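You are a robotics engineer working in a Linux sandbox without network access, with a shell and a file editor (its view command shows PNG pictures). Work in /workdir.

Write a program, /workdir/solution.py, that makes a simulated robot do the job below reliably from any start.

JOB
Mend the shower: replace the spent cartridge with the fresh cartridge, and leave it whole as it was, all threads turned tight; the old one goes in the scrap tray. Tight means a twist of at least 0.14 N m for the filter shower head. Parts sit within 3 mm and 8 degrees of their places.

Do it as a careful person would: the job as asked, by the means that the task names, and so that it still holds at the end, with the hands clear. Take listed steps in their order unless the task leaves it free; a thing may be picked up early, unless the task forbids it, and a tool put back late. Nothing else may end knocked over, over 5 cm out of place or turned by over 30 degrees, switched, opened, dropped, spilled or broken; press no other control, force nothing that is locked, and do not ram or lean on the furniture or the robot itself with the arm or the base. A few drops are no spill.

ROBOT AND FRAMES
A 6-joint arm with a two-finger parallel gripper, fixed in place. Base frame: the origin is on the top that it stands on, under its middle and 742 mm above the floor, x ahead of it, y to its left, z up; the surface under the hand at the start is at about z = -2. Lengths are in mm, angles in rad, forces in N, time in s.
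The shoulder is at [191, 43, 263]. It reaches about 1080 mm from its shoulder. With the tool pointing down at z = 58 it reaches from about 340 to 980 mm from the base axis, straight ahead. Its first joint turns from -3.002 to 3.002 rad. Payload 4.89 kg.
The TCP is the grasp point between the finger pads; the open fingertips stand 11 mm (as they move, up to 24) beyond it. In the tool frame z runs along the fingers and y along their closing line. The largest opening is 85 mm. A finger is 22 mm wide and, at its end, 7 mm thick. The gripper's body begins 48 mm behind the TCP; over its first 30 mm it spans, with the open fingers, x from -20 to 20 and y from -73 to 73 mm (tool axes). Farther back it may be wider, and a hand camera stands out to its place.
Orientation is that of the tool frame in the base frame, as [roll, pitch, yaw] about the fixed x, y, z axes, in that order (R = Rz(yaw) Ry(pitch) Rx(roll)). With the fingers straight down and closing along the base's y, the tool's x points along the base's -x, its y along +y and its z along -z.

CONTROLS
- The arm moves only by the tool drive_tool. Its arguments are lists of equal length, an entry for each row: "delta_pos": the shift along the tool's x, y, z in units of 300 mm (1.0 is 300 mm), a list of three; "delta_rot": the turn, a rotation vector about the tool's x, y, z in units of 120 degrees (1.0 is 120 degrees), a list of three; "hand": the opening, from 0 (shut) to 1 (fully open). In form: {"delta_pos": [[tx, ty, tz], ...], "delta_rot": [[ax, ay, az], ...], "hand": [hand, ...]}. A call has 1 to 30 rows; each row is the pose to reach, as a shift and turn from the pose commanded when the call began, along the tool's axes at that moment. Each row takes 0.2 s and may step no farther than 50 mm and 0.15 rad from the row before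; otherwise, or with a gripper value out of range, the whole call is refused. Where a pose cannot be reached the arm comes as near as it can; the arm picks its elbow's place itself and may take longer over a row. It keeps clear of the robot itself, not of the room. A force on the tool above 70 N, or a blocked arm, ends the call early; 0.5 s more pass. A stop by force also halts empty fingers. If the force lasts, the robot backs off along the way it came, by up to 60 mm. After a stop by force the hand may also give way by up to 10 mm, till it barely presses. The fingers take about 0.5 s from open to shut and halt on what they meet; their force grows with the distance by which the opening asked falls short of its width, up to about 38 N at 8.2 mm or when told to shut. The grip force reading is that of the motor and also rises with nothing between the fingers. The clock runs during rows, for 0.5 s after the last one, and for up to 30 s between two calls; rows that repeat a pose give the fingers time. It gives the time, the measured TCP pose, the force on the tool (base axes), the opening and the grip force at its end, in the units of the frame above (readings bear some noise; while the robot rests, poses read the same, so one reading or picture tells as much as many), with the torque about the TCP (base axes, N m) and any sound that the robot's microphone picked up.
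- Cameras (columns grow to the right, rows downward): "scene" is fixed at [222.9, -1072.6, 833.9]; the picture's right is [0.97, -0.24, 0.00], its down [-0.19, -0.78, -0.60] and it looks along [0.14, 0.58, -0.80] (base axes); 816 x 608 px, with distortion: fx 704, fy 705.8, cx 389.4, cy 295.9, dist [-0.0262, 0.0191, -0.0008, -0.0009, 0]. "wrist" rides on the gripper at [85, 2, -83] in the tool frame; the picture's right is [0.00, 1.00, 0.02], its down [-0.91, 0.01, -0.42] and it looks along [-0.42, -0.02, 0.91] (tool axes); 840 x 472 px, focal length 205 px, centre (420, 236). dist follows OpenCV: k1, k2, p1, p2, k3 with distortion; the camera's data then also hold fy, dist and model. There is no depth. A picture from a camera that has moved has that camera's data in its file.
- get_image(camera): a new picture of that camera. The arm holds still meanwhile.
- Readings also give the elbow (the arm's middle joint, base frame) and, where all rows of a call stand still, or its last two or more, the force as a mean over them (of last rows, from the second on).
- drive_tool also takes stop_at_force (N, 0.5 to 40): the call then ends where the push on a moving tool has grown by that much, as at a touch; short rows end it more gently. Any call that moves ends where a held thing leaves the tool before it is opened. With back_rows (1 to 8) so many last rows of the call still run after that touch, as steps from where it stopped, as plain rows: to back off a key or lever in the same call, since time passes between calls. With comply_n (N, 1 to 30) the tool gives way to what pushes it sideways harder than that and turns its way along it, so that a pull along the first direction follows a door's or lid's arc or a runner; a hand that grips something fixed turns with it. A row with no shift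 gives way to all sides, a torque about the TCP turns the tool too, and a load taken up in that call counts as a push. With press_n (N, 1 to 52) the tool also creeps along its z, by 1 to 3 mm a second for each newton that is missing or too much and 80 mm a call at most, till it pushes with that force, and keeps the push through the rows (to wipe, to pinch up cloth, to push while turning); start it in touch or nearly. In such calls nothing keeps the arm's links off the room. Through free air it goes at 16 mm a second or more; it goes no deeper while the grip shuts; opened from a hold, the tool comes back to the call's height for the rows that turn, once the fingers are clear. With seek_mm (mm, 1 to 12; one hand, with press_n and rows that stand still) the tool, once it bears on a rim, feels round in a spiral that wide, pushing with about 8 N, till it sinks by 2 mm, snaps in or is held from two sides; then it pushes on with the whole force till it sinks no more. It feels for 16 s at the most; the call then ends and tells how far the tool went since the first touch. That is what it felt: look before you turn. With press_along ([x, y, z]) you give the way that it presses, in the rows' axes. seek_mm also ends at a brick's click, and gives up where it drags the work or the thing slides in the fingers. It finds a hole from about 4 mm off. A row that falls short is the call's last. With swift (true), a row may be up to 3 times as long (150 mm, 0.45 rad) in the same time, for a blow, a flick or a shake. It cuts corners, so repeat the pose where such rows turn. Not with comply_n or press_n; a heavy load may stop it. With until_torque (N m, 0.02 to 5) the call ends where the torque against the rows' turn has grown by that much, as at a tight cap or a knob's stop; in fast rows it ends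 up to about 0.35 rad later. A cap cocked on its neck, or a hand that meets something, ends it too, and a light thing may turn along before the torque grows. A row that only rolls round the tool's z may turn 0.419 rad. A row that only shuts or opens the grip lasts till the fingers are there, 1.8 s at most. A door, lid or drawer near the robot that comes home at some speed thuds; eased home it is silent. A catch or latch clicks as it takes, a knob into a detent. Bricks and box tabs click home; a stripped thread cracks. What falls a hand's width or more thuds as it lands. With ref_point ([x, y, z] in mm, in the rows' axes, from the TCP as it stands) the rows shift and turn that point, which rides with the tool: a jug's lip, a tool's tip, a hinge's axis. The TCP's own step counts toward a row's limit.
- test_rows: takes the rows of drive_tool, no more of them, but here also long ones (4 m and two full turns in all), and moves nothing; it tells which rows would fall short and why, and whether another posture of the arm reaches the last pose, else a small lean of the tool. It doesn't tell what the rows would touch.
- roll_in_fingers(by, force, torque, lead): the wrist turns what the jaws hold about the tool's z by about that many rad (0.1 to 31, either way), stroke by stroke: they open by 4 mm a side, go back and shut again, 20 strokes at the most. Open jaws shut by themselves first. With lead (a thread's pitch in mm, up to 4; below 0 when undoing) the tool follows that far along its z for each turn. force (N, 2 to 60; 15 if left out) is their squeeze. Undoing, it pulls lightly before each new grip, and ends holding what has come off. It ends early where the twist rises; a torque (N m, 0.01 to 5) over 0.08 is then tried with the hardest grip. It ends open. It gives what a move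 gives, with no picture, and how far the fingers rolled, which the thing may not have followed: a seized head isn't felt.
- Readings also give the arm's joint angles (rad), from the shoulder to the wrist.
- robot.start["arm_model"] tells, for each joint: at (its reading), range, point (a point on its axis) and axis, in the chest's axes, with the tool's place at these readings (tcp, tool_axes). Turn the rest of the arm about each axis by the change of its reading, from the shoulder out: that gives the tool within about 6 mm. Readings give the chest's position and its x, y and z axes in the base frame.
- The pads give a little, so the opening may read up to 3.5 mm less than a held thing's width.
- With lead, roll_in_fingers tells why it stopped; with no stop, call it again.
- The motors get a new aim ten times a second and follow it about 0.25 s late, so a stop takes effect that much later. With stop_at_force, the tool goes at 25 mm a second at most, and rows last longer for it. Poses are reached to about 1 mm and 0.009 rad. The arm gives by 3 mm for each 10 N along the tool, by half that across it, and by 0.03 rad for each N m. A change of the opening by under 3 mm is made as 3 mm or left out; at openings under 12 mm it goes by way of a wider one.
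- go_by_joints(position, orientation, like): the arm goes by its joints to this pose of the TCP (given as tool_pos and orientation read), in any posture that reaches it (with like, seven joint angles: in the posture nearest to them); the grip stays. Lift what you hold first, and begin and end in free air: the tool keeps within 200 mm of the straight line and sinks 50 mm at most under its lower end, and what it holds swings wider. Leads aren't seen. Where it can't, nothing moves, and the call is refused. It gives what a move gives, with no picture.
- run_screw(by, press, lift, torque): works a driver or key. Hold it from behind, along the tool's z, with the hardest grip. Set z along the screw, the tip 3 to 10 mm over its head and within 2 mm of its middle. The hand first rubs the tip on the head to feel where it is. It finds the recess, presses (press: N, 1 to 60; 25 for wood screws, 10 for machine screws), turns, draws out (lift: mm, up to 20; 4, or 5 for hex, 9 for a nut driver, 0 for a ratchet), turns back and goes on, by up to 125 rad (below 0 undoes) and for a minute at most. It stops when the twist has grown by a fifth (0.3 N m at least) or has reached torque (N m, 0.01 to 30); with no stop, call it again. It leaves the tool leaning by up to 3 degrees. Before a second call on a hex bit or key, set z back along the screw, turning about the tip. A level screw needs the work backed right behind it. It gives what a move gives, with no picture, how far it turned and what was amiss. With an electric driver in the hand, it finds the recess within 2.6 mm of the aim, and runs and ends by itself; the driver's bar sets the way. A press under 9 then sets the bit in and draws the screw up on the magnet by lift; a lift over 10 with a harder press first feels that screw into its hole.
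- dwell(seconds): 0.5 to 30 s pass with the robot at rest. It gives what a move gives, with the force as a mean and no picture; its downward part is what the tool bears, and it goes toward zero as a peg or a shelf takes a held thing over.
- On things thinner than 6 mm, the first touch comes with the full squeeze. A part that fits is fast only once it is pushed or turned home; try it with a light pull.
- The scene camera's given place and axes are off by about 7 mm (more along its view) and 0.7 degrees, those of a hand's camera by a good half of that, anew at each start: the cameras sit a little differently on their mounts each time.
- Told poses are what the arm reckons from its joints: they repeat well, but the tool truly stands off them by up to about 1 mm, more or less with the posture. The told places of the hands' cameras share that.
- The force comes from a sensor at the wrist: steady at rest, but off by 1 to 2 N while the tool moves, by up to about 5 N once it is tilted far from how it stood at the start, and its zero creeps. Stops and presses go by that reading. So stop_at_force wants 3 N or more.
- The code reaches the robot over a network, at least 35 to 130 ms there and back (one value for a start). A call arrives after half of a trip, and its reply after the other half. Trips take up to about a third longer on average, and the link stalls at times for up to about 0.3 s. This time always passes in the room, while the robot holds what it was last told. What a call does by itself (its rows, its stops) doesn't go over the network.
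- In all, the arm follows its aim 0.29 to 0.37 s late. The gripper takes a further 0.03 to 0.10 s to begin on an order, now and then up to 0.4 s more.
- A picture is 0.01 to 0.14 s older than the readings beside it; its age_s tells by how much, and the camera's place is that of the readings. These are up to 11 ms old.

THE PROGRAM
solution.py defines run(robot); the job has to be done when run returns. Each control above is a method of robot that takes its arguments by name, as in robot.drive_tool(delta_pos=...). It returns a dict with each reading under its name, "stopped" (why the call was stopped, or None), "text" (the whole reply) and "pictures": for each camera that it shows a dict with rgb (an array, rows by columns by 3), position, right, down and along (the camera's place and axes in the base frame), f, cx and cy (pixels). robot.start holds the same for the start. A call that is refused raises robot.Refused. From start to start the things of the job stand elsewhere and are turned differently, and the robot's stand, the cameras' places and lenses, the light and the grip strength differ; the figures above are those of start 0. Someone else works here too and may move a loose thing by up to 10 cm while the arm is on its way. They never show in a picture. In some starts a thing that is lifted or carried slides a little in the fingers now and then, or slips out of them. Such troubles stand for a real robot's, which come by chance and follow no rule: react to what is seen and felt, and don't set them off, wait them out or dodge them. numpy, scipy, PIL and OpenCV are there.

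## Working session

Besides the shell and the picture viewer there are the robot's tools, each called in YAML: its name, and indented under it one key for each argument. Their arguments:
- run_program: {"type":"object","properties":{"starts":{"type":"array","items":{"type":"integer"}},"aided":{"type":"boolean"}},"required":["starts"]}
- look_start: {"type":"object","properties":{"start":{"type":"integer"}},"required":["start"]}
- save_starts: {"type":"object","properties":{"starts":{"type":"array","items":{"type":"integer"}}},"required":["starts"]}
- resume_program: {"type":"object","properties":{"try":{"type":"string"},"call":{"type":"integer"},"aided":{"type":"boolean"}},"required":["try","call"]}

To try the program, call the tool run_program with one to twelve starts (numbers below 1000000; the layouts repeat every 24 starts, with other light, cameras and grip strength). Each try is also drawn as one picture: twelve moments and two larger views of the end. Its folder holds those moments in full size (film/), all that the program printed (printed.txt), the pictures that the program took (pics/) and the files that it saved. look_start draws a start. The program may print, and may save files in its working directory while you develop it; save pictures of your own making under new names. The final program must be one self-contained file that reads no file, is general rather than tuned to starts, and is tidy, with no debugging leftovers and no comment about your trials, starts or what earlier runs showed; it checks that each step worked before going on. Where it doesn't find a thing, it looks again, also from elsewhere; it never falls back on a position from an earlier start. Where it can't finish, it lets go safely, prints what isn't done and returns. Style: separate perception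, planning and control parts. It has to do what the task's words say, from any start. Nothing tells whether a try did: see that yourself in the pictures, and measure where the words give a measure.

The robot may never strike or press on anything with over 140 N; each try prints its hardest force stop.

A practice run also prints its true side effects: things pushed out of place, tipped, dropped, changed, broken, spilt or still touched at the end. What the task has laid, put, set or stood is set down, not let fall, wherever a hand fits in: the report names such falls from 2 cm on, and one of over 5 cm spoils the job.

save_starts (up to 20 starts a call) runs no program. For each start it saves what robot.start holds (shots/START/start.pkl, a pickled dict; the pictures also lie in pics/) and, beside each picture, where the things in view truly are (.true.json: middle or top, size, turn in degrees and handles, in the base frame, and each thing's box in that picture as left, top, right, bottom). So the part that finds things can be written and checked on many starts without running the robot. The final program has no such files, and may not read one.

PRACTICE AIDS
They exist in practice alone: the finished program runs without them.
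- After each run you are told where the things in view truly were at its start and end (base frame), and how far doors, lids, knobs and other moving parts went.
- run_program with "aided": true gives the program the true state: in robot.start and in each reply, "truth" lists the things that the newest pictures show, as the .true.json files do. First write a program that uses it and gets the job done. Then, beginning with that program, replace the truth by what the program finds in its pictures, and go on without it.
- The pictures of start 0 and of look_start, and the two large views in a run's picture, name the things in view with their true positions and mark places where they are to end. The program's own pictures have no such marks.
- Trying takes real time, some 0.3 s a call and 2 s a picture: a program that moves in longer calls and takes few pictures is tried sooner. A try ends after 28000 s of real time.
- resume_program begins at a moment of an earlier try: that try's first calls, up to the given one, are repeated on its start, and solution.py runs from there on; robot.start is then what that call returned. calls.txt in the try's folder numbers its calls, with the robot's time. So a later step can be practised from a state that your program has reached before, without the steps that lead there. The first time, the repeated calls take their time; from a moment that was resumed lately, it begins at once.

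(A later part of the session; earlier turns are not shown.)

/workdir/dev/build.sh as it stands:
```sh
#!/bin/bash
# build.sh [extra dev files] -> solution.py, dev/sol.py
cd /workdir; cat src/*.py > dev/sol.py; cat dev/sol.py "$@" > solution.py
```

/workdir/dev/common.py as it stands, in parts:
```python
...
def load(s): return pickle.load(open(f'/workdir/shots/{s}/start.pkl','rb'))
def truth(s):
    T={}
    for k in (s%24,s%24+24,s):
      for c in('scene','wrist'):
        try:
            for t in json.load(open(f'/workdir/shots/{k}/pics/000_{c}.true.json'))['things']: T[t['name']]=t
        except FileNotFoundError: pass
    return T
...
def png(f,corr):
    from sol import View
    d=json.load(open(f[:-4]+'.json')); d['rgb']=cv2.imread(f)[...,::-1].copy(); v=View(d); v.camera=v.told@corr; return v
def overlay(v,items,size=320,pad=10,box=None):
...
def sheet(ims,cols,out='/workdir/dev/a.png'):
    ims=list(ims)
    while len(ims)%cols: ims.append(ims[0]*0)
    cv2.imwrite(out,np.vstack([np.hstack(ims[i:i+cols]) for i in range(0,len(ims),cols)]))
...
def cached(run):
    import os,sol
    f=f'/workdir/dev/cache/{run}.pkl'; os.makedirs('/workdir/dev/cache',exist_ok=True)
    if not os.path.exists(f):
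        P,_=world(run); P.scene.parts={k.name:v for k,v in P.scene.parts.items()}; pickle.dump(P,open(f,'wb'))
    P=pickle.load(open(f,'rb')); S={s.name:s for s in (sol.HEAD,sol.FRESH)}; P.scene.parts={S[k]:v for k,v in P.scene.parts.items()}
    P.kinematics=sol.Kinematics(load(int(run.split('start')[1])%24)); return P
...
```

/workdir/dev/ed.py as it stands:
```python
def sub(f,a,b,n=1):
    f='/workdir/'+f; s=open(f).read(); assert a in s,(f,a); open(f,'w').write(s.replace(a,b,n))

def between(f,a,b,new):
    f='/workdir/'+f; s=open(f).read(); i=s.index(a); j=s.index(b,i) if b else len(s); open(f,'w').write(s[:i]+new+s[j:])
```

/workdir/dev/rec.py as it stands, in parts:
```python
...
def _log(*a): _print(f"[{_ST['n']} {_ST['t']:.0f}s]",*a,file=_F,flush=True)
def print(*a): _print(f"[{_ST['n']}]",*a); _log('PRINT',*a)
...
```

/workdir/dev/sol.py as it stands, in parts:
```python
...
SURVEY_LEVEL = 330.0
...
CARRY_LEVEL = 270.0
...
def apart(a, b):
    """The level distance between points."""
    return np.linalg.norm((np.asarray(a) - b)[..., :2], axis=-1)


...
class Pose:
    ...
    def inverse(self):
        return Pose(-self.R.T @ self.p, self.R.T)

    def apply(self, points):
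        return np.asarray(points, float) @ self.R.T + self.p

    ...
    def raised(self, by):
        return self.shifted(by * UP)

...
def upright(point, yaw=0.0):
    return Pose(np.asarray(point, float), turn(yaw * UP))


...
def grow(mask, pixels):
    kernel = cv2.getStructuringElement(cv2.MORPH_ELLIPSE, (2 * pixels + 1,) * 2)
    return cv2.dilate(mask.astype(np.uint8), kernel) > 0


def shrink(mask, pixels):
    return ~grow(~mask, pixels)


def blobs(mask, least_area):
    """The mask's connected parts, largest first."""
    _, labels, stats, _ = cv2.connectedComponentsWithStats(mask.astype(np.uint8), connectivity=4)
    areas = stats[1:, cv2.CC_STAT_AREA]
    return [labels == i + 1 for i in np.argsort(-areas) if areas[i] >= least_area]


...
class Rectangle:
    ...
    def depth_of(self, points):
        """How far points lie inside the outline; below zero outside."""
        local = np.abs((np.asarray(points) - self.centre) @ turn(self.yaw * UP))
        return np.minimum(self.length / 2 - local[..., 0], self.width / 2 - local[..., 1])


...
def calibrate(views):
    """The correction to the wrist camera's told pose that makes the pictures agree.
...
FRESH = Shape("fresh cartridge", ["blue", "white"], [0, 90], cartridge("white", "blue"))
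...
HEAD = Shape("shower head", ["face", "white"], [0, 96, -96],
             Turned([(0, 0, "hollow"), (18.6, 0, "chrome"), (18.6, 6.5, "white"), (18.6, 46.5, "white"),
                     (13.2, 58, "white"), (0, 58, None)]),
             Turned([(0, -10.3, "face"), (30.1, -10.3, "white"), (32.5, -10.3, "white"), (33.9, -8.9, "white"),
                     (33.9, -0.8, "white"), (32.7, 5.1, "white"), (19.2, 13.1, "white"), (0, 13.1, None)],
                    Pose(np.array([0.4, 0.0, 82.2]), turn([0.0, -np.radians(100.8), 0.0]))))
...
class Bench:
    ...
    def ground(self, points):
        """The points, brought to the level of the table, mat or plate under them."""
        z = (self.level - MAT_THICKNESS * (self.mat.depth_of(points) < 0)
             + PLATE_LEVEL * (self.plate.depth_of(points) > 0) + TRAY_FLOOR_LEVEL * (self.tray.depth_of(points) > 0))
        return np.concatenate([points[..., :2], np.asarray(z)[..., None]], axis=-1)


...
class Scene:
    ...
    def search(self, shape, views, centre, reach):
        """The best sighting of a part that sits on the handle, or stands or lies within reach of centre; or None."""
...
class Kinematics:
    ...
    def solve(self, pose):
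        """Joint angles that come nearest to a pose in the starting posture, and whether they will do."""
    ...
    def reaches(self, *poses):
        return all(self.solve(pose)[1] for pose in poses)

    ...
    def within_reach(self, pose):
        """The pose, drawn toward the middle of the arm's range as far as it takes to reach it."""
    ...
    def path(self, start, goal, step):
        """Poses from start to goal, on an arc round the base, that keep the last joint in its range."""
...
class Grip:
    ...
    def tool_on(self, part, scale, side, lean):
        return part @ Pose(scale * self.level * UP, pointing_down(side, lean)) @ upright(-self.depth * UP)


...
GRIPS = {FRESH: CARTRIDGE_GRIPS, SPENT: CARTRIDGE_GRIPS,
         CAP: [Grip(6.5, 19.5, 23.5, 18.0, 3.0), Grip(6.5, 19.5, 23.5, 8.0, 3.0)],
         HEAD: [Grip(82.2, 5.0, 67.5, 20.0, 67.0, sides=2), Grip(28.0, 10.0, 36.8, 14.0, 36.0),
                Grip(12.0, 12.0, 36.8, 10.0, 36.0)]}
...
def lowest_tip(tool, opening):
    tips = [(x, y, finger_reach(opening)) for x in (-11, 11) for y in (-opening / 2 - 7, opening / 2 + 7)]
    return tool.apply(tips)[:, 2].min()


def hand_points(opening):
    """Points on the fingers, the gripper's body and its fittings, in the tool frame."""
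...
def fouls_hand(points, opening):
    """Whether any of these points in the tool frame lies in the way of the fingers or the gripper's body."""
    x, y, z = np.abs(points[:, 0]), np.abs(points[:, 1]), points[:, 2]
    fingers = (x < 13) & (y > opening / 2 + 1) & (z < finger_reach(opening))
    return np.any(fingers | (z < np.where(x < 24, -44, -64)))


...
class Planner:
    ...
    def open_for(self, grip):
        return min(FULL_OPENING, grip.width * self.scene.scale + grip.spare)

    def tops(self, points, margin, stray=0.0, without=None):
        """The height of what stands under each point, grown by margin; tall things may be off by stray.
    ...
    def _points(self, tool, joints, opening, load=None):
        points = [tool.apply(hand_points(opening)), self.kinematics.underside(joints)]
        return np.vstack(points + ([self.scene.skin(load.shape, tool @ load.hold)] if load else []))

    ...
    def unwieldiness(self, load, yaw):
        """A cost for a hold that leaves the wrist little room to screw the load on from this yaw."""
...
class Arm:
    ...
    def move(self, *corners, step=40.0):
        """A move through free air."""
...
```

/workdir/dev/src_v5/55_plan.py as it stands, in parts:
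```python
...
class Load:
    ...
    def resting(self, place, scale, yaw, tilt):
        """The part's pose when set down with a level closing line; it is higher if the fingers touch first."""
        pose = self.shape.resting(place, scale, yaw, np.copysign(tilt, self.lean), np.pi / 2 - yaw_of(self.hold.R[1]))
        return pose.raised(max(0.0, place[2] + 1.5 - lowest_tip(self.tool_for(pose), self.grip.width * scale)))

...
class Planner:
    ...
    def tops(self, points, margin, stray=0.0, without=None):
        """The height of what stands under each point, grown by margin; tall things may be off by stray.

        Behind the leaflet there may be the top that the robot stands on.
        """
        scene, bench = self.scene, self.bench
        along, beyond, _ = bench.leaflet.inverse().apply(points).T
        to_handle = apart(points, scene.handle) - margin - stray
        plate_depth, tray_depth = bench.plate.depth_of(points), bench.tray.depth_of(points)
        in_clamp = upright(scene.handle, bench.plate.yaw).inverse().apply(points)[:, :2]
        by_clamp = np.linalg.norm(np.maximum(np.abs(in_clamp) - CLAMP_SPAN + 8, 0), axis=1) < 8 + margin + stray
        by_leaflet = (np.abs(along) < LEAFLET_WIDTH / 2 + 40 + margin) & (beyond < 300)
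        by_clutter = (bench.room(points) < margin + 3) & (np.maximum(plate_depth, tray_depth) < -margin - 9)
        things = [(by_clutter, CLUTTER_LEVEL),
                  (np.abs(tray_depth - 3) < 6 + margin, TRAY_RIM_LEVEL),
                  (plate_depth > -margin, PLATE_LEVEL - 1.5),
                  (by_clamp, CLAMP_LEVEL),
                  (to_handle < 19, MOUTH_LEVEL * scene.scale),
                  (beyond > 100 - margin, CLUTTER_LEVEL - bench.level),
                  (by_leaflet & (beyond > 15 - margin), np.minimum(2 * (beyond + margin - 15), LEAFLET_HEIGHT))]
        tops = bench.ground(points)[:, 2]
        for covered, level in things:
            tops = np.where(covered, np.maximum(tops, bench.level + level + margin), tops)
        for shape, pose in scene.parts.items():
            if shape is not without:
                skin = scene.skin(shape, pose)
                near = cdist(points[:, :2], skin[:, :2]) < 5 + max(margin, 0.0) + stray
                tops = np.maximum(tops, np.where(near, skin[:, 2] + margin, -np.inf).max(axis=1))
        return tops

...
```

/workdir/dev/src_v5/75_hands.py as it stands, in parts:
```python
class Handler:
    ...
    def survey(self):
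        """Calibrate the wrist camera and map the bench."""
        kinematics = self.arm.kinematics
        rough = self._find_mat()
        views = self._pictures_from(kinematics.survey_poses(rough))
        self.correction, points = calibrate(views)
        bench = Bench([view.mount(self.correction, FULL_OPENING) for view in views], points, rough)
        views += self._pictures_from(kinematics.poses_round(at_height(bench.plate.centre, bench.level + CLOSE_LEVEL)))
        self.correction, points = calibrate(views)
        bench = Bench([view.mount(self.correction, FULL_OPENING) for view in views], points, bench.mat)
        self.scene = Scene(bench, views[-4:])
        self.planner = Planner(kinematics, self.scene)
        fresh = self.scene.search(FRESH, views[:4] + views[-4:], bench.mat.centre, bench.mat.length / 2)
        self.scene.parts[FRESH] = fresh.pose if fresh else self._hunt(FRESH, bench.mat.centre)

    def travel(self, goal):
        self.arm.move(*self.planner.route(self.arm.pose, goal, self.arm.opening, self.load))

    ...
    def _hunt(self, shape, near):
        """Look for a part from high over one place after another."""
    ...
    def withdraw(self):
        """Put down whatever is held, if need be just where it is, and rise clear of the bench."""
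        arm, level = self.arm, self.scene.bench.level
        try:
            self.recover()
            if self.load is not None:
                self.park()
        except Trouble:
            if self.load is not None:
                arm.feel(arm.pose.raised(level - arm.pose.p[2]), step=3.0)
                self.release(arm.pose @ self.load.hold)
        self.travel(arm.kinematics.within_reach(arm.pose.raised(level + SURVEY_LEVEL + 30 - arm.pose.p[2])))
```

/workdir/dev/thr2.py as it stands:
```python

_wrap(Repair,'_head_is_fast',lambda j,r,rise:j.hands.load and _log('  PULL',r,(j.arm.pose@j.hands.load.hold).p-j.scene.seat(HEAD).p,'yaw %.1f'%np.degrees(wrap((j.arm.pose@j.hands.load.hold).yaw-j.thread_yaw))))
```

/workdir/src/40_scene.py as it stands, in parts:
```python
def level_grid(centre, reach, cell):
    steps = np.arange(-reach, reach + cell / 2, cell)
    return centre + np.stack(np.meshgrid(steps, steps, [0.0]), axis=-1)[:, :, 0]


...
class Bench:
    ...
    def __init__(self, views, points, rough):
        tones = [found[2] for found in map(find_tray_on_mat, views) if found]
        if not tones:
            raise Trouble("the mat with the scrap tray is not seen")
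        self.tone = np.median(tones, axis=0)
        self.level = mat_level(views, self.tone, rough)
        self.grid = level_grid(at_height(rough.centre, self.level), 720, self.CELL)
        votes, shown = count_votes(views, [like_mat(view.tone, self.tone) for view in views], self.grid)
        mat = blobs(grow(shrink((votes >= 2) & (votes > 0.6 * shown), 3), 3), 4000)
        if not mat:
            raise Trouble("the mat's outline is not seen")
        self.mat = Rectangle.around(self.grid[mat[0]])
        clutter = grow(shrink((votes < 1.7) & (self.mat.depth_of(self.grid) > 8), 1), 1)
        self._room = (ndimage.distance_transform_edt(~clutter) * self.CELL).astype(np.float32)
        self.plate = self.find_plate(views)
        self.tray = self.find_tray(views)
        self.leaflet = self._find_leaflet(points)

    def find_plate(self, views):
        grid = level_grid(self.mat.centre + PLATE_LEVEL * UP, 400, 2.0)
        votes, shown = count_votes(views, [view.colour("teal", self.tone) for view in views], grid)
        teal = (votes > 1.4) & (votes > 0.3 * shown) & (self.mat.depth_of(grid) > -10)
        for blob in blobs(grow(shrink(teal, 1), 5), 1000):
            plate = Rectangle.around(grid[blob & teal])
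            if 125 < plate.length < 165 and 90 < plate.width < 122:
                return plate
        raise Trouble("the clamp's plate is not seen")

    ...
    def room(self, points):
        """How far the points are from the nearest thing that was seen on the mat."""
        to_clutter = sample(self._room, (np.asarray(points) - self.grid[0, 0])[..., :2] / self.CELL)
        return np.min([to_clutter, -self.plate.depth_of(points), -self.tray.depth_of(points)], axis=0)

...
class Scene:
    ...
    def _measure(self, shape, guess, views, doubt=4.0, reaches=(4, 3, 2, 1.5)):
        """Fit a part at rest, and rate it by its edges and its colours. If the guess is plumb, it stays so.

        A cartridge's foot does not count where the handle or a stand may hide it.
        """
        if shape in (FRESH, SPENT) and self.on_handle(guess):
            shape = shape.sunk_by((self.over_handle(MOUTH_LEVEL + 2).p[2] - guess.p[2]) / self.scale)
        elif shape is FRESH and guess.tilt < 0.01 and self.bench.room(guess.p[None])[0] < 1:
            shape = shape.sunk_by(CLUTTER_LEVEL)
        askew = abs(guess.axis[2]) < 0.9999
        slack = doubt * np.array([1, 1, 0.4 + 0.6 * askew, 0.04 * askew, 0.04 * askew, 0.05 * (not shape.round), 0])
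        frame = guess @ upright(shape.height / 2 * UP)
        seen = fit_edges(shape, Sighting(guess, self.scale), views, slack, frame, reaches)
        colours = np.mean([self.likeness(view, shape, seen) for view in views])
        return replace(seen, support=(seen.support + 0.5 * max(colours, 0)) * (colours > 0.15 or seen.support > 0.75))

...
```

View /workdir/runs/041_start5003/film.png

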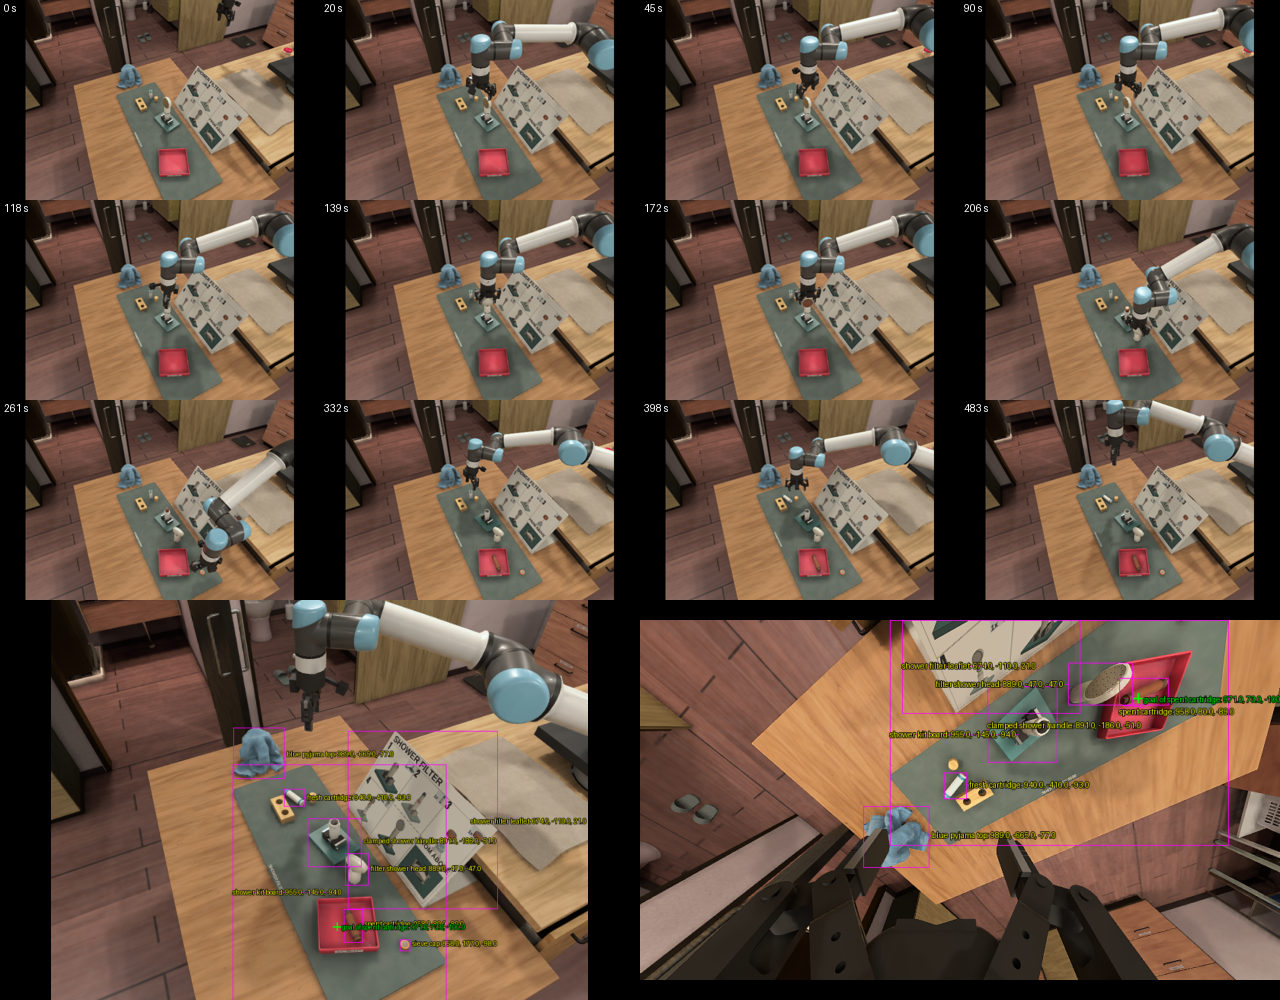

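```bash
cd /workdir; cat dev/common.py; cat dev/tgc.py | head -40; ls dev/cache | grep -E "start(11|35|59)\."
```

```text
import pickle,json,numpy as np,cv2,glob,sys
np.set_printoptions(precision=2, suppress=True, linewidth=200)
def load(s): return pickle.load(open(f'/workdir/shots/{s}/start.pkl','rb'))
def truth(s):
    T={}
    for k in (s%24,s%24+24,s):
      for c in('scene','wrist'):
        try:
            for t in json.load(open(f'/workdir/shots/{k}/pics/000_{c}.true.json'))['things']: T[t['name']]=t
        except FileNotFoundError: pass
    return T
def rec(run):
    from sol import View,Pose
    R=pickle.load(open(glob.glob(f'/workdir/runs/{run}/rec.pkl')[0],'rb')); V=[]
    for r in R:
        v=View(r['pic'],Pose(r['p'],r['R'])); v.tag=r['tag']; v.truth={t['name']:t for t in r['truth'] or []}; v.opening=r['opening']; V.append(v)
    return V
def png(f,corr):
    from sol import View
    d=json.load(open(f[:-4]+'.json')); d['rgb']=cv2.imread(f)[...,::-1].copy(); v=View(d); v.camera=v.told@corr; return v
def overlay(v,items,size=320,pad=10,box=None):
    pts=[v.project(s.pose.apply(s.scale*sh.edges(s.pose.inverse().apply(v.camera.p)/s.scale)[0])) for sh,s in items]
    a=np.vstack(pts) if box is None else np.array(box); c=(a.min(0)+a.max(0))/2; h=min(300,(a.max(0)-a.min(0)).max()/2+pad); k=size/(2*h)
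    M=np.array([[k,0,size/2-k*c[0]],[0,k,size/2-k*c[1]]]); im=cv2.warpAffine(v.rgb[...,::-1],M,(size,size),flags=cv2.INTER_CUBIC)
    im=cv2.convertScaleAbs(im,alpha=min(2.5,235/max(1,np.percentile(im,99))))
    for P,col in zip(pts,[(255,0,255),(0,255,0),(0,255,255),(255,255,0)]):
        for p,u in zip(P,v.unhidden(P)):
            if u and np.abs(p).max()<1e4: cv2.circle(im,tuple(np.round(M@[*p,1]).astype(int).tolist()),1,col,-1)
    return im
def sheet(ims,cols,out='/workdir/dev/a.png'):
    ims=list(ims)
    while len(ims)%cols: ims.append(ims[0]*0)
    cv2.imwrite(out,np.vstack([np.hstack(ims[i:i+cols]) for i in range(0,len(ims),cols)]))
def rec2(run,lo=0,hi=1e9):
    """views of a run recorded with the light rec.py, keyed by call number"""
    from sol import View,Pose
    d=glob.glob(f'/workdir/runs/{run}')[-1]; R=pickle.load(open(d+'/rec.pkl','rb')); st=pickle.load(open(d+'/state.pkl','rb'))
    files=sorted(glob.glob(d+'/pics/*.png'),key=lambda f:int(f.split('/')[-1].split('_')[0]))[2:]; V={}
    for r,f in zip(R,files):
        if not lo<=r['n']<=hi: continue
        pic=dict(r['pic']); pic['rgb']=cv2.imread(f)[...,::-1].copy()
        v=View(pic,Pose(r['p'],r['R'])); v.tag=r['tag']; v.truth={t['name']:t for t in r['truth'] or []}; v.opening=r['opening']; v.file=f; v.cam=r['cam']
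        if st and r['cam']=='wrist': v.mount(Pose(*st['corr']),r['opening'])
        V[r['n']]=v
    return V
def world(run):
    """(planner, views) rebuilt from a run's survey"""
    import sol,os,re
    from sol import Bench,Scene,Planner,Kinematics,calibrate,guess_mat,FRESH
    V=rec2(run,0,40); n=int(re.search(r'start(\d+)',run).group(1))
    sv=[v for v in V.values() if v.tag.endswith('survey/_pictures_from')][:12]
    rough=guess_mat([v for v in V.values() if '_find_mat' in v.tag][1])
    corr,pts=calibrate(sv); b=Bench([v.mount(corr,85) for v in sv],pts,rough); b=Bench(sv,pts,b.mat)
    s=Scene(b,sv[-4:]); pass
    s.parts[FRESH]=s.search(FRESH,sv[:4]+sv[-4:],b.mat.centre,b.mat.length/2).pose
    return Planner(Kinematics(load(n%24)),s),V
def cached(run):
    import os,sol
    f=f'/workdir/dev/cache/{run}.pkl'; os.makedirs('/workdir/dev/cache',exist_ok=True)
    if not os.path.exists(f):
        P,_=world(run); P.scene.parts={k.name:v for k,v in P.scene.parts.items()}; pickle.dump(P,open(f,'wb'))
    P=pickle.load(open(f,'rb')); S={s.name:s for s in (sol.HEAD,sol.FRESH)}; P.scene.parts={S[k]:v for k,v in P.scene.parts.items()}
    P.kinematics=sol.Kinematics(load(int(run.split('start')[1])%24)); return P
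def scatter(x,y,cols,label,W=360,H=260):
    im=np.full((H,W,3),255,np.uint8); fx=lambda v:int(35+(v-x.min())/np.ptp(x)*(W-45)); fy=lambda v:int(H-20-(v-y.min())/np.ptp(y)*(H-35))
    for t in np.linspace(0,1,6):
        a,b=x.min()+t*np.ptp(x),y.min()+t*np.ptp(y); cv2.line(im,(fx(a),0),(fx(a),H),(225,)*3); cv2.line(im,(0,fy(b)),(W,fy(b)),(225,)*3)
        cv2.putText(im,'%.3g'%a,(fx(a)-18,H-4),0,.33,0); cv2.putText(im,'%.3g'%b,(0,fy(b)),0,.33,0)
    for a,b,c in zip(x,y,cols): cv2.circle(im,(fx(a),fy(b)),2,[(0,170,0),(0,170,255),(0,0,255),(255,0,0)][int(c)],-1)
    cv2.putText(im,label,(40,10),0,.45,0); return im
from common import *
from sol import *
import re,os
ims=[]
for run,sh in (('033_start75',CAP),('033_start85',CAP),('033_start67',FRESH)):
    t=open(f'/workdir/runs/{run}/trace.txt').read(); P=cached(run); s=P.scene
    n=int(re.findall(r'\[(\d+) \d+s\] PRINT Stopped',t)[0])
    VV=rec2(run,n-45,n); V=[v for v in VV.values() if 'locate/' in v.tag][-4:-2]; T={}
    for v in VV.values(): T.update(v.truth)
    if sh is CAP: k=T['filter shower head']; s.parts[HEAD]=upright([*k['centre'][:2],k['foot_top_z'][0]],np.radians(k['yaw']-90)); s.parts[FRESH]=s.seat(FRESH)
    else: del s.parts[HEAD]
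    c=np.array([x for k,x in T.items() if sh.name in k and 'goal' not in k][0]['centre'])
    s.parts[sh]=s.search(sh,V,c,60).pose; failed=[]; print(run,getattr(P.in_the_way(sh),'name',None))
    for i in range(3):
        ch=P.grip(sh,0,lambda l:200*abs(l.lean)+P.unwieldiness(l,0),failed)
        if not ch: print('  none'); break
        g,tool=ch; failed.append(tool); print('  ',g.level,g.spare,tool.p,'tilt %.0f'%(180-np.degrees(tool.tilt)),tool.R[:,1],P.kinematics.solve(tool)[0][[2,4]])
    v=V[0]; F=upright(s.handle,s.bench.plate.yaw); box=v.project(F.apply([[a*CLAMP_SPAN[0],b*CLAMP_SPAN[1],CLAMP_LEVEL] for a,b in ((1,1),(1,-1),(-1,-1),(-1,1))]))
    v.rgb=cv2.polylines(v.rgb.copy(),[box.round().astype(np.int32)],True,(0,255,0)); ims.append(overlay(v,[],size=300,pad=25,box=box))
sheet(ims,3)
015_start11.pkl
022_start35.pkl
023_start59.pkl
```

```bash
cd /workdir/dev && cat > tgd.py <<'EOF'
from common import *; from sol import *
from collections import Counter
P=cached('023_start59'); s=P.scene; k=P.kinematics; b=s.bench
fs=sorted(glob.glob('/workdir/runs/041_start5003/pics/*wrist.png'),key=lambda f:int(f.split('/')[-1].split('_')[0]))
I=upright(np.zeros(3)); corr,_=calibrate([png(f,I) for f in fs[2:14]])
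V=[png(f,corr) for f in fs[-2:]]
s.parts={HEAD:upright([889,-47,b.level],np.radians(-151))}
r=s.search(FRESH,V,np.array([940,-410,-93.]),60); part=s.parts[FRESH]=r.pose; print(r.support,part.p,part.axis,b.level)
pickle.dump((part.p,part.R),open('/tmp/p5003.pkl','wb'))
sheet([overlay(v,[(FRESH,r)],size=330,pad=50) for v in V],2)
skin=s.skin(FRESH,part); floor=skin[:,2].min()+2
for rank,grip in enumerate(GRIPS[FRESH]):
    C=Counter()
    for lean in np.radians(9.25)*np.arange(-19,20):
        for side in np.linspace(0,2*np.pi,grip.sides,endpoint=False):
            tool=grip.tool_on(part,s.scale,side,lean); tilt,slope=np.pi-tool.tilt,abs(tool.R[2,1])
            short=max(0.0,floor-min(lowest_tip(tool,w) for w in (grip.width,P.open_for(grip))))
            if tilt<1.03 and slope<.55 and short<3+grip.width/5 and not fouls_hand(tool.inverse().apply(skin),P.open_for(grip)):
                tool=tool.raised(short); j,ok=k.solve(tool); pts=P._points(tool,j,P.open_for(grip))
                C[('reach' if ok else '-', 'clear' if not np.any(pts[:,2]<P.tops(pts,1,without=FRESH)) else 'tight' if not np.any(pts[:,2]<P.tops(pts,-6,without=FRESH)) else '-', 'up' if k.reaches(tool.raised(b.level+CARRY_LEVEL-tool.p[2])) else '-')]+=1
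    print(grip.level,dict(C))
print(k.limits)
EOF
python tgd.py
```

```text
1.1234016 [ 923.   -370.79  -92.32] [ 0.39 -0.92 -0.03] -104.27563027656686
74 {('-', '-', 'up'): 6, ('reach', '-', 'up'): 6, ('-', '-', '-'): 34}
74 {('-', '-', 'up'): 6, ('reach', '-', 'up'): 6, ('-', '-', '-'): 36}
42 {('reach', '-', 'up'): 20, ('-', '-', '-'): 38, ('-', 'tight', '-'): 2}
12 {('reach', '-', 'up'): 30, ('-', '-', 'up'): 2, ('-', '-', '-'): 40, ('-', 'tight', '-'): 2}
[[-1.83  2.86]
 [-1.55  1.84]
 [ 0.23  2.75]
 [-1.04  4.65]
 [-2.86  2.86]
 [-2.94  2.94]]
```

View /workdir/dev/a.png

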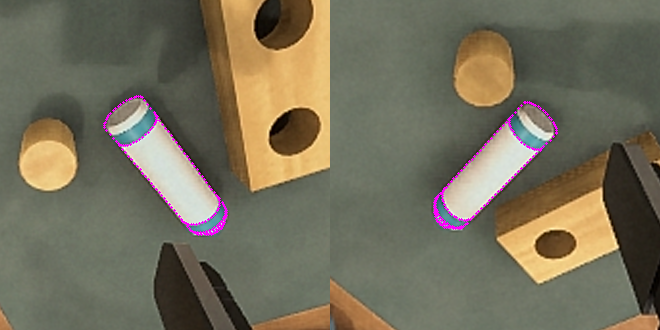

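```bash
cd /workdir && cat > /tmp/e.py <<'EOF'
import sys; sys.path.insert(0,'dev')
from ed import *
sub('src/40_scene.py','''        clutter = grow(shrink((votes < 1.7) & (self.mat.depth_of(self.grid) > 8), 1), 1)
        self._room = (ndimage.distance_transform_edt(~clutter) * self.CELL).astype(np.float32)
''','''        self._map_clutter(grow(shrink((votes < 1.7) & (self.mat.depth_of(self.grid) > 8), 1), 1))
''')
sub('src/40_scene.py','''    def find_plate(self, views):
''','''    def _map_clutter(self, clutter):
        self._room = (ndimage.distance_transform_edt(~clutter) * self.CELL).astype(np.float32)

    def unmap(self, spot, radius):
        """Take a loose part's footprint off the map of the things that stay where they are."""
        self._map_clutter((self._room == 0) & (apart(self.grid, spot) > radius))

    def find_plate(self, views):
''')
sub('src/40_scene.py','self.bench.room(guess.p[None])[0] < 1:','self.bench.room(guess.p[None])[0] < shape.width:')
sub('src/75_hands.py','''self._hunt(FRESH, bench.mat.centre)
''','''self._hunt(FRESH, bench.mat.centre)
        bench.unmap(self.scene.parts[FRESH].p, 0.8 * FRESH.width)
''')
sub('src/75_hands.py','''        self.travel(arm.kinematics.within_reach(arm.pose.raised(level + SURVEY_LEVEL + 30 - arm.pose.p[2])))
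''','''        clear = arm.kinematics.within_reach(arm.pose.raised(level + SURVEY_LEVEL + 30 - arm.pose.p[2]))
        self.travel(clear.raised(arm.pose.p[2] - clear.p[2]))
        arm.move(clear)
''')
EOF
python /tmp/e.py; dev/build.sh; cd dev; cat > tmap.py <<'EOF'
from common import *; from sol import *
import os
ims=[]; seen=set()
for f in sorted(os.listdir('cache'))[::-1]:
    n=int(f[9:-4])%24
    if n in seen or f=='023_start29.pkl': continue
    seen.add(n); P=cached(f[:-4]); s=P.scene; b=s.bench; p=s.parts[FRESH].p
    g=level_grid(p,100,1.5); r0=b.room(g); b.unmap(p,0.8*FRESH.width); r1=b.room(g)
    im=np.full(g.shape,255,np.uint8); im[r0<2]=(0,200,255); im[r1<2]=(60,60,60); cv2.putText(im,str(n),(2,12),0,.45,(0,0,255)); im[0]=im[:,0]=0; ims.append(im)
sheet(ims,8)
EOF
python tmap.py; sed -i 's/^s.parts={HEAD:upright/b.unmap(s.parts[FRESH].p,0.8*FRESH.width); s.parts={HEAD:upright/; s/^sheet(.*//' tgd.py; python tgd.py | head -5
```

```text
1.1234016 [ 923.   -370.79  -92.32] [ 0.39 -0.92 -0.03] -104.27563027656686
74 {('-', '-', 'up'): 6, ('reach', '-', 'up'): 6, ('-', '-', '-'): 34}
74 {('-', '-', 'up'): 6, ('reach', '-', 'up'): 6, ('-', '-', '-'): 36}
42 {('reach', '-', 'up'): 20, ('-', '-', '-'): 38, ('-', 'tight', '-'): 2}
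12 {('reach', '-', 'up'): 30, ('-', '-', 'up'): 2, ('-', '-', '-'): 40, ('-', 'tight', '-'): 2}
```

View /workdir/dev/a.png

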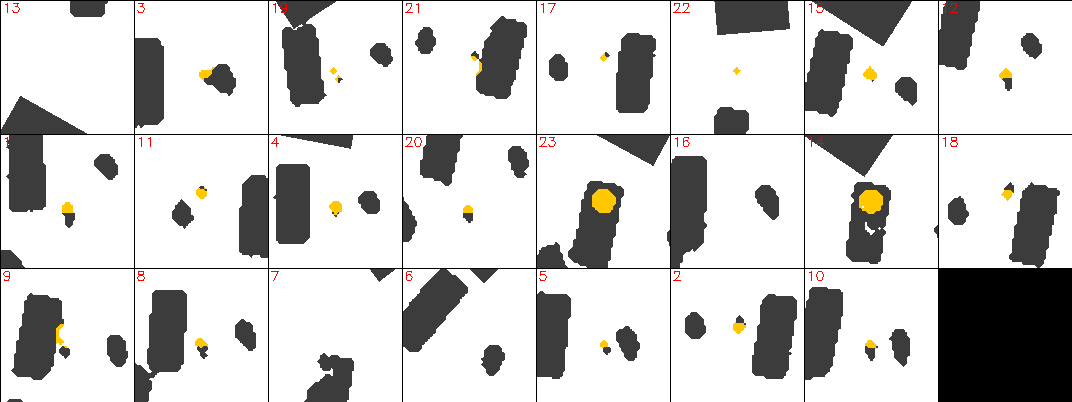

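```bash
cd /workdir && cat > /tmp/e.py <<'EOF'
import sys; sys.path.insert(0,'dev')
from ed import *
sub('src/40_scene.py','''    def _map_clutter(self, clutter):
        self._room = (ndimage.distance_transform_edt(~clutter) * self.CELL).astype(np.float32)
''','''    def _map_clutter(self, covered):
        """Note each cell's distance from the things on the mat; small specks are taken for shadows."""
        bare = sum(blobs(covered, 16), np.zeros(covered.shape)) == 0
        self._room = (ndimage.distance_transform_edt(bare) * self.CELL).astype(np.float32)
''')
EOF
python /tmp/e.py; dev/build.sh; cd dev; python tmap.py; python tgd.py | head -5
```

```text
1.1234016 [ 923.   -370.79  -92.32] [ 0.39 -0.92 -0.03] -104.27563027656686
74 {('-', '-', 'up'): 6, ('reach', '-', 'up'): 6, ('-', '-', '-'): 34}
74 {('-', '-', 'up'): 6, ('reach', '-', 'up'): 6, ('-', '-', '-'): 36}
42 {('reach', '-', 'up'): 20, ('-', '-', '-'): 38, ('-', 'tight', '-'): 2}
12 {('reach', '-', 'up'): 30, ('-', '-', 'up'): 2, ('-', '-', '-'): 40, ('-', 'tight', '-'): 2}
```

View /workdir/dev/a.png

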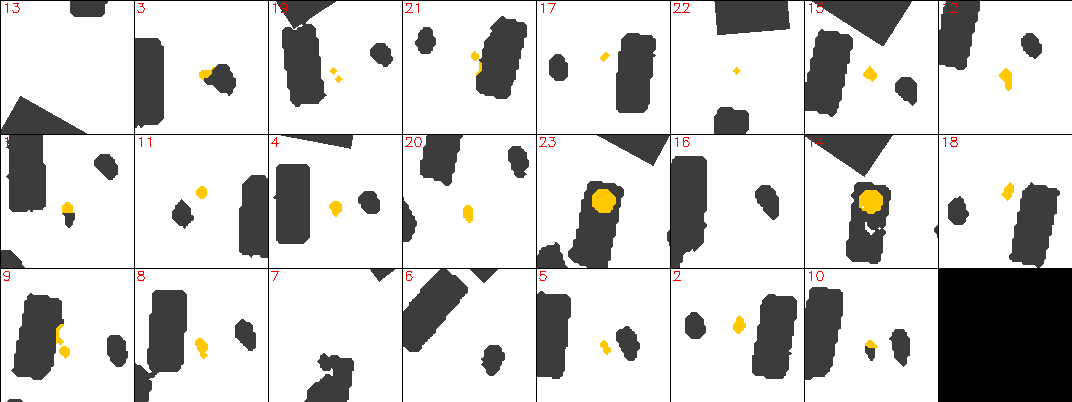

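```bash
cd /workdir/dev && cat >> tgd.py <<'EOF'
for grip in GRIPS[FRESH][1:]:
    for lean in np.radians(9.25)*np.arange(-19,20):
        for side in np.linspace(0,2*np.pi,grip.sides,endpoint=False):
            tool=grip.tool_on(part,s.scale,side,lean); tilt,slope=np.pi-tool.tilt,abs(tool.R[2,1])
            if tilt<1.03 and slope<.14:
                tool=tool.raised(max(0.0,floor-min(lowest_tip(tool,w) for w in (grip.width,P.open_for(grip))))); j,ok=k.solve(tool); pts=P._points(tool,j,P.open_for(grip))
                if ok and lean>0:
                    d=P.tops(pts,1,without=FRESH)-pts[:,2]; i=d.argmax(); n=len(hand_points(30))
                    print(grip.level,round(np.degrees(lean)),j[2].round(2),'hand' if i<n else 'arm',(d>0).sum(),pts[i].round(),d[i].round(),b.leaflet.inverse().apply(pts[i]).round())
EOF
python tgd.py | tail -n +12; python - <<'EOF'
from common import *
t=truth(11)['shower filter leaflet']; print({k:v for k,v in t.items() if k!='box'})
EOF
```

```text
74 139 0.23 arm 36 [ 649. -312.   15.] 146.0 [-192.  163.  120.]
42 120 0.38 arm 16 [ 650. -331.   89.] 72.0 [-211.  163.  194.]
42 130 0.49 arm 23 [ 645. -309.   61.] 101.0 [-188.  167.  165.]
42 139 0.5 arm 40 [ 642. -289.   25.] 137.0 [-169.  169.  129.]
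42 148 0.41 arm 60 [ 642. -274.  -19.] 181.0 [-154.  169.   85.]
12 111 0.41 arm 7 [ 652. -307.  117.] 45.0 [-187.  160.  221.]
12 120 0.58 arm 18 [ 642. -310.   96.] 65.0 [-189.  170.  201.]
12 130 0.65 arm 25 [ 637. -287.   67.] 95.0 [-166.  174.  171.]
12 139 0.66 arm 45 [ 682. -289.  -10.] 137.0 [-170.  129.   95.]
12 148 0.59 arm 63 [ 682. -272.  -54.] 180.0 [-153.  128.   50.]
{'name': 'shower filter leaflet', 'centre': [674.0, -110.0, 21.0], 'size': [420.0, 193.0, 265.0], 'yaw': 94.0, 'tilt': 0, 'foot_top_z': [-111.0, 154.0]}
```

```bash
cd /workdir/dev && cat > tlf.py <<'EOF'
from common import *; from sol import *; import sol,os
o=[]
for f in sorted(os.listdir('cache')):
    n=int(f[9:-4]); t=truth(n%24).get('shower filter leaflet')
    if t: P=cached(f[:-4]); o.append(f"{n%24}:{P.bench.leaflet.inverse().apply(t['centre'])[0]:.0f}/{P.bench.leaflet.inverse().apply(t['centre'])[1]:.0f}/{t['size'][0]:.0f}")
print(*o)
for m in (40,20,10,0):
    sol.LEAFLET_WIDTH=420+2*(m-40)
    P=cached('023_start59'); s=P.scene; b=s.bench; b.unmap(s.parts[FRESH].p,18)
    s.parts={HEAD:upright([889,-47,b.level],np.radians(-151)),FRESH:Pose(*pickle.load(open('/tmp/p5003.pkl','rb')))}
    c=P.grip(FRESH,0,lambda l:200*abs(l.lean)+P.unwieldiness(l,0),[])
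    print(m,c and (c[0].level,c[1].R[:,1],c[1].axis))
EOF
python tlf.py
```

```text
1:4/119/420 11:12/128/420 2:3/119/420 5:-2/139/420 7:5/131/420 17:1/124/420 18:5/143/420 21:7/123/420 11:7/127/420 5:3/139/420 11:9/128/420 1:6/121/420 15:9/139/420 17:3/124/420 21:3/123/420
40 None
20 None
10 (12, array([0.82, 0.34, 0.46]), array([ 0.43,  0.16, -0.89]))
0 (12, array([0.82, 0.34, 0.46]), array([ 0.43,  0.16, -0.89]))
```

```bash
cd /workdir && sed -i 's|LEAFLET_WIDTH / 2 + 40 + margin|LEAFLET_WIDTH / 2 + 10 + margin|' src/55_plan.py && dev/build.sh && cd dev && cat > tmc.py <<'EOF'
from common import *; from sol import *; import os
seen=set(); rng=np.random.default_rng(0); bad=[]
for f in sorted(os.listdir('cache'))[::-1]:
    n=int(f[9:-4])%24
    if n in seen or f=='023_start29.pkl' or n%2!=int(sys.argv[1]): continue
    seen.add(n); P=cached(f[:-4]); s=P.scene; b=s.bench; p=s.parts[FRESH].p; b.unmap(p,18); o=''
    while len(o)<10:
        q=b.ground(p+np.r_[rng.normal(0,35,2),0]); pose=FRESH.resting(q,s.scale,rng.uniform(0,6.3),np.pi/2)
        if b.room(s.skin(FRESH,pose)).min()<1: continue
        s.parts={FRESH:pose}; c=P.grip(FRESH,0,lambda l:200*abs(l.lean)+P.unwieldiness(l,0),[])
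        o+=str(GRIPS[FRESH].index(c[0])) if c else 'X'
        if not c: bad.append((n,round(apart(q,P.kinematics.base))))
    print(n,round(apart(p,P.kinematics.base)),o,flush=True)
print(bad)
EOF
(timeout 550 python tmc.py 0 > /tmp/a0.txt & timeout 550 python tmc.py 1 > /tmp/a1.txt; wait); paste /tmp/a0.txt /tmp/a1.txt; cat drop.py
```

```text
22 403 0000000020	13 885 0000000200
12 395 0003200032	3 399 2300200310
4 391 3033013220	19 385 0000011002
20 327 0200000000	21 896 0020020031
16 371 0201020002	17 893 2032002203
14 358 0010133002	15 378 2300010220
18 909 0200000000	1 353 0000022122
8 412 0002011003	11 942 02033X0020
6 342 0012000030	23 395 2002101200
2 898 0120300000	9 377 0102303100
10 331 0200020010	7 384 0030000002
[]	5 391 2100012203
	[(11, 972)]

# ---- dev: injected drops ----
_D={}; _travel0=Handler.travel
def _travel(self,goal):
    if 'rng' not in _D:
        _D['rng']=np.random.default_rng(int(abs(self.arm.robot.start['tool_pos'][0])*10)); _D['n']={}
        _D['plan']=[_PLANS[i] for i in _D['rng'].permutation(len(_PLANS))[:_COUNT]]
    step=[f.function for f in _insp.stack(0) if f.function in _D['plan']]
    if self.load is None or not step: return _travel0(self,goal)
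    _D['plan'].remove(step[0]); a=self.arm; poses=[]; last=a.pose
    for c in self.planner.route(a.pose,goal,a.opening,self.load)[:2]: poses+=a.kinematics.path(last,c,40.)+[c]; last=c
    k=_D['rng'].integers(min(3,len(poses)-1),min(len(poses),18)); rows=[a.pose.inverse()@p for p in (poses+[last]*3)[:k+3]]
    h=a.asked_opening/85
    a._note(a.robot.drive_tool(delta_pos=[(r.p/300).tolist() for r in rows],delta_rot=[(rotvec_of(r.R)/np.radians(120)).tolist() for r in rows],hand=[h]*k+[min(1,(a.opening+9)/85)]*2+[h]))
    raise Trouble('injected drop in '+step[0])
Handler.travel=_travel
_PLANS='put_head_aside put_cap_aside scrap_spent_cartridge insert_fresh_cartridge refit_cap screw_head_on put_head_aside insert_fresh_cartridge'.split(); _COUNT=2
```

```bash
cd /workdir && sed -e "s/_D\['plan'\]=.*/_D['plan']=['insert_fresh_cartridge',_PLANS[_D['rng'].integers(6)]]/" -e "s/k=_D\['rng'\].integers(min(3,len(poses)-1),min(len(poses),18))/k=_D['rng'].integers(min(2,len(poses)-1),min(len(poses),8))/" dev/drop.py > dev/drop2.py && dev/build.sh dev/rec.py dev/thr2.py dev/drop2.py; cat >> solution.py <<'EOF'

def print(*a): _log('PRINT',*a); ('Trying again' in str(a[0]) and 'injected' not in str(a[0])) or _print(f"[{_ST['n']}]",*a)
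EOF
```

```text
(no output)
```

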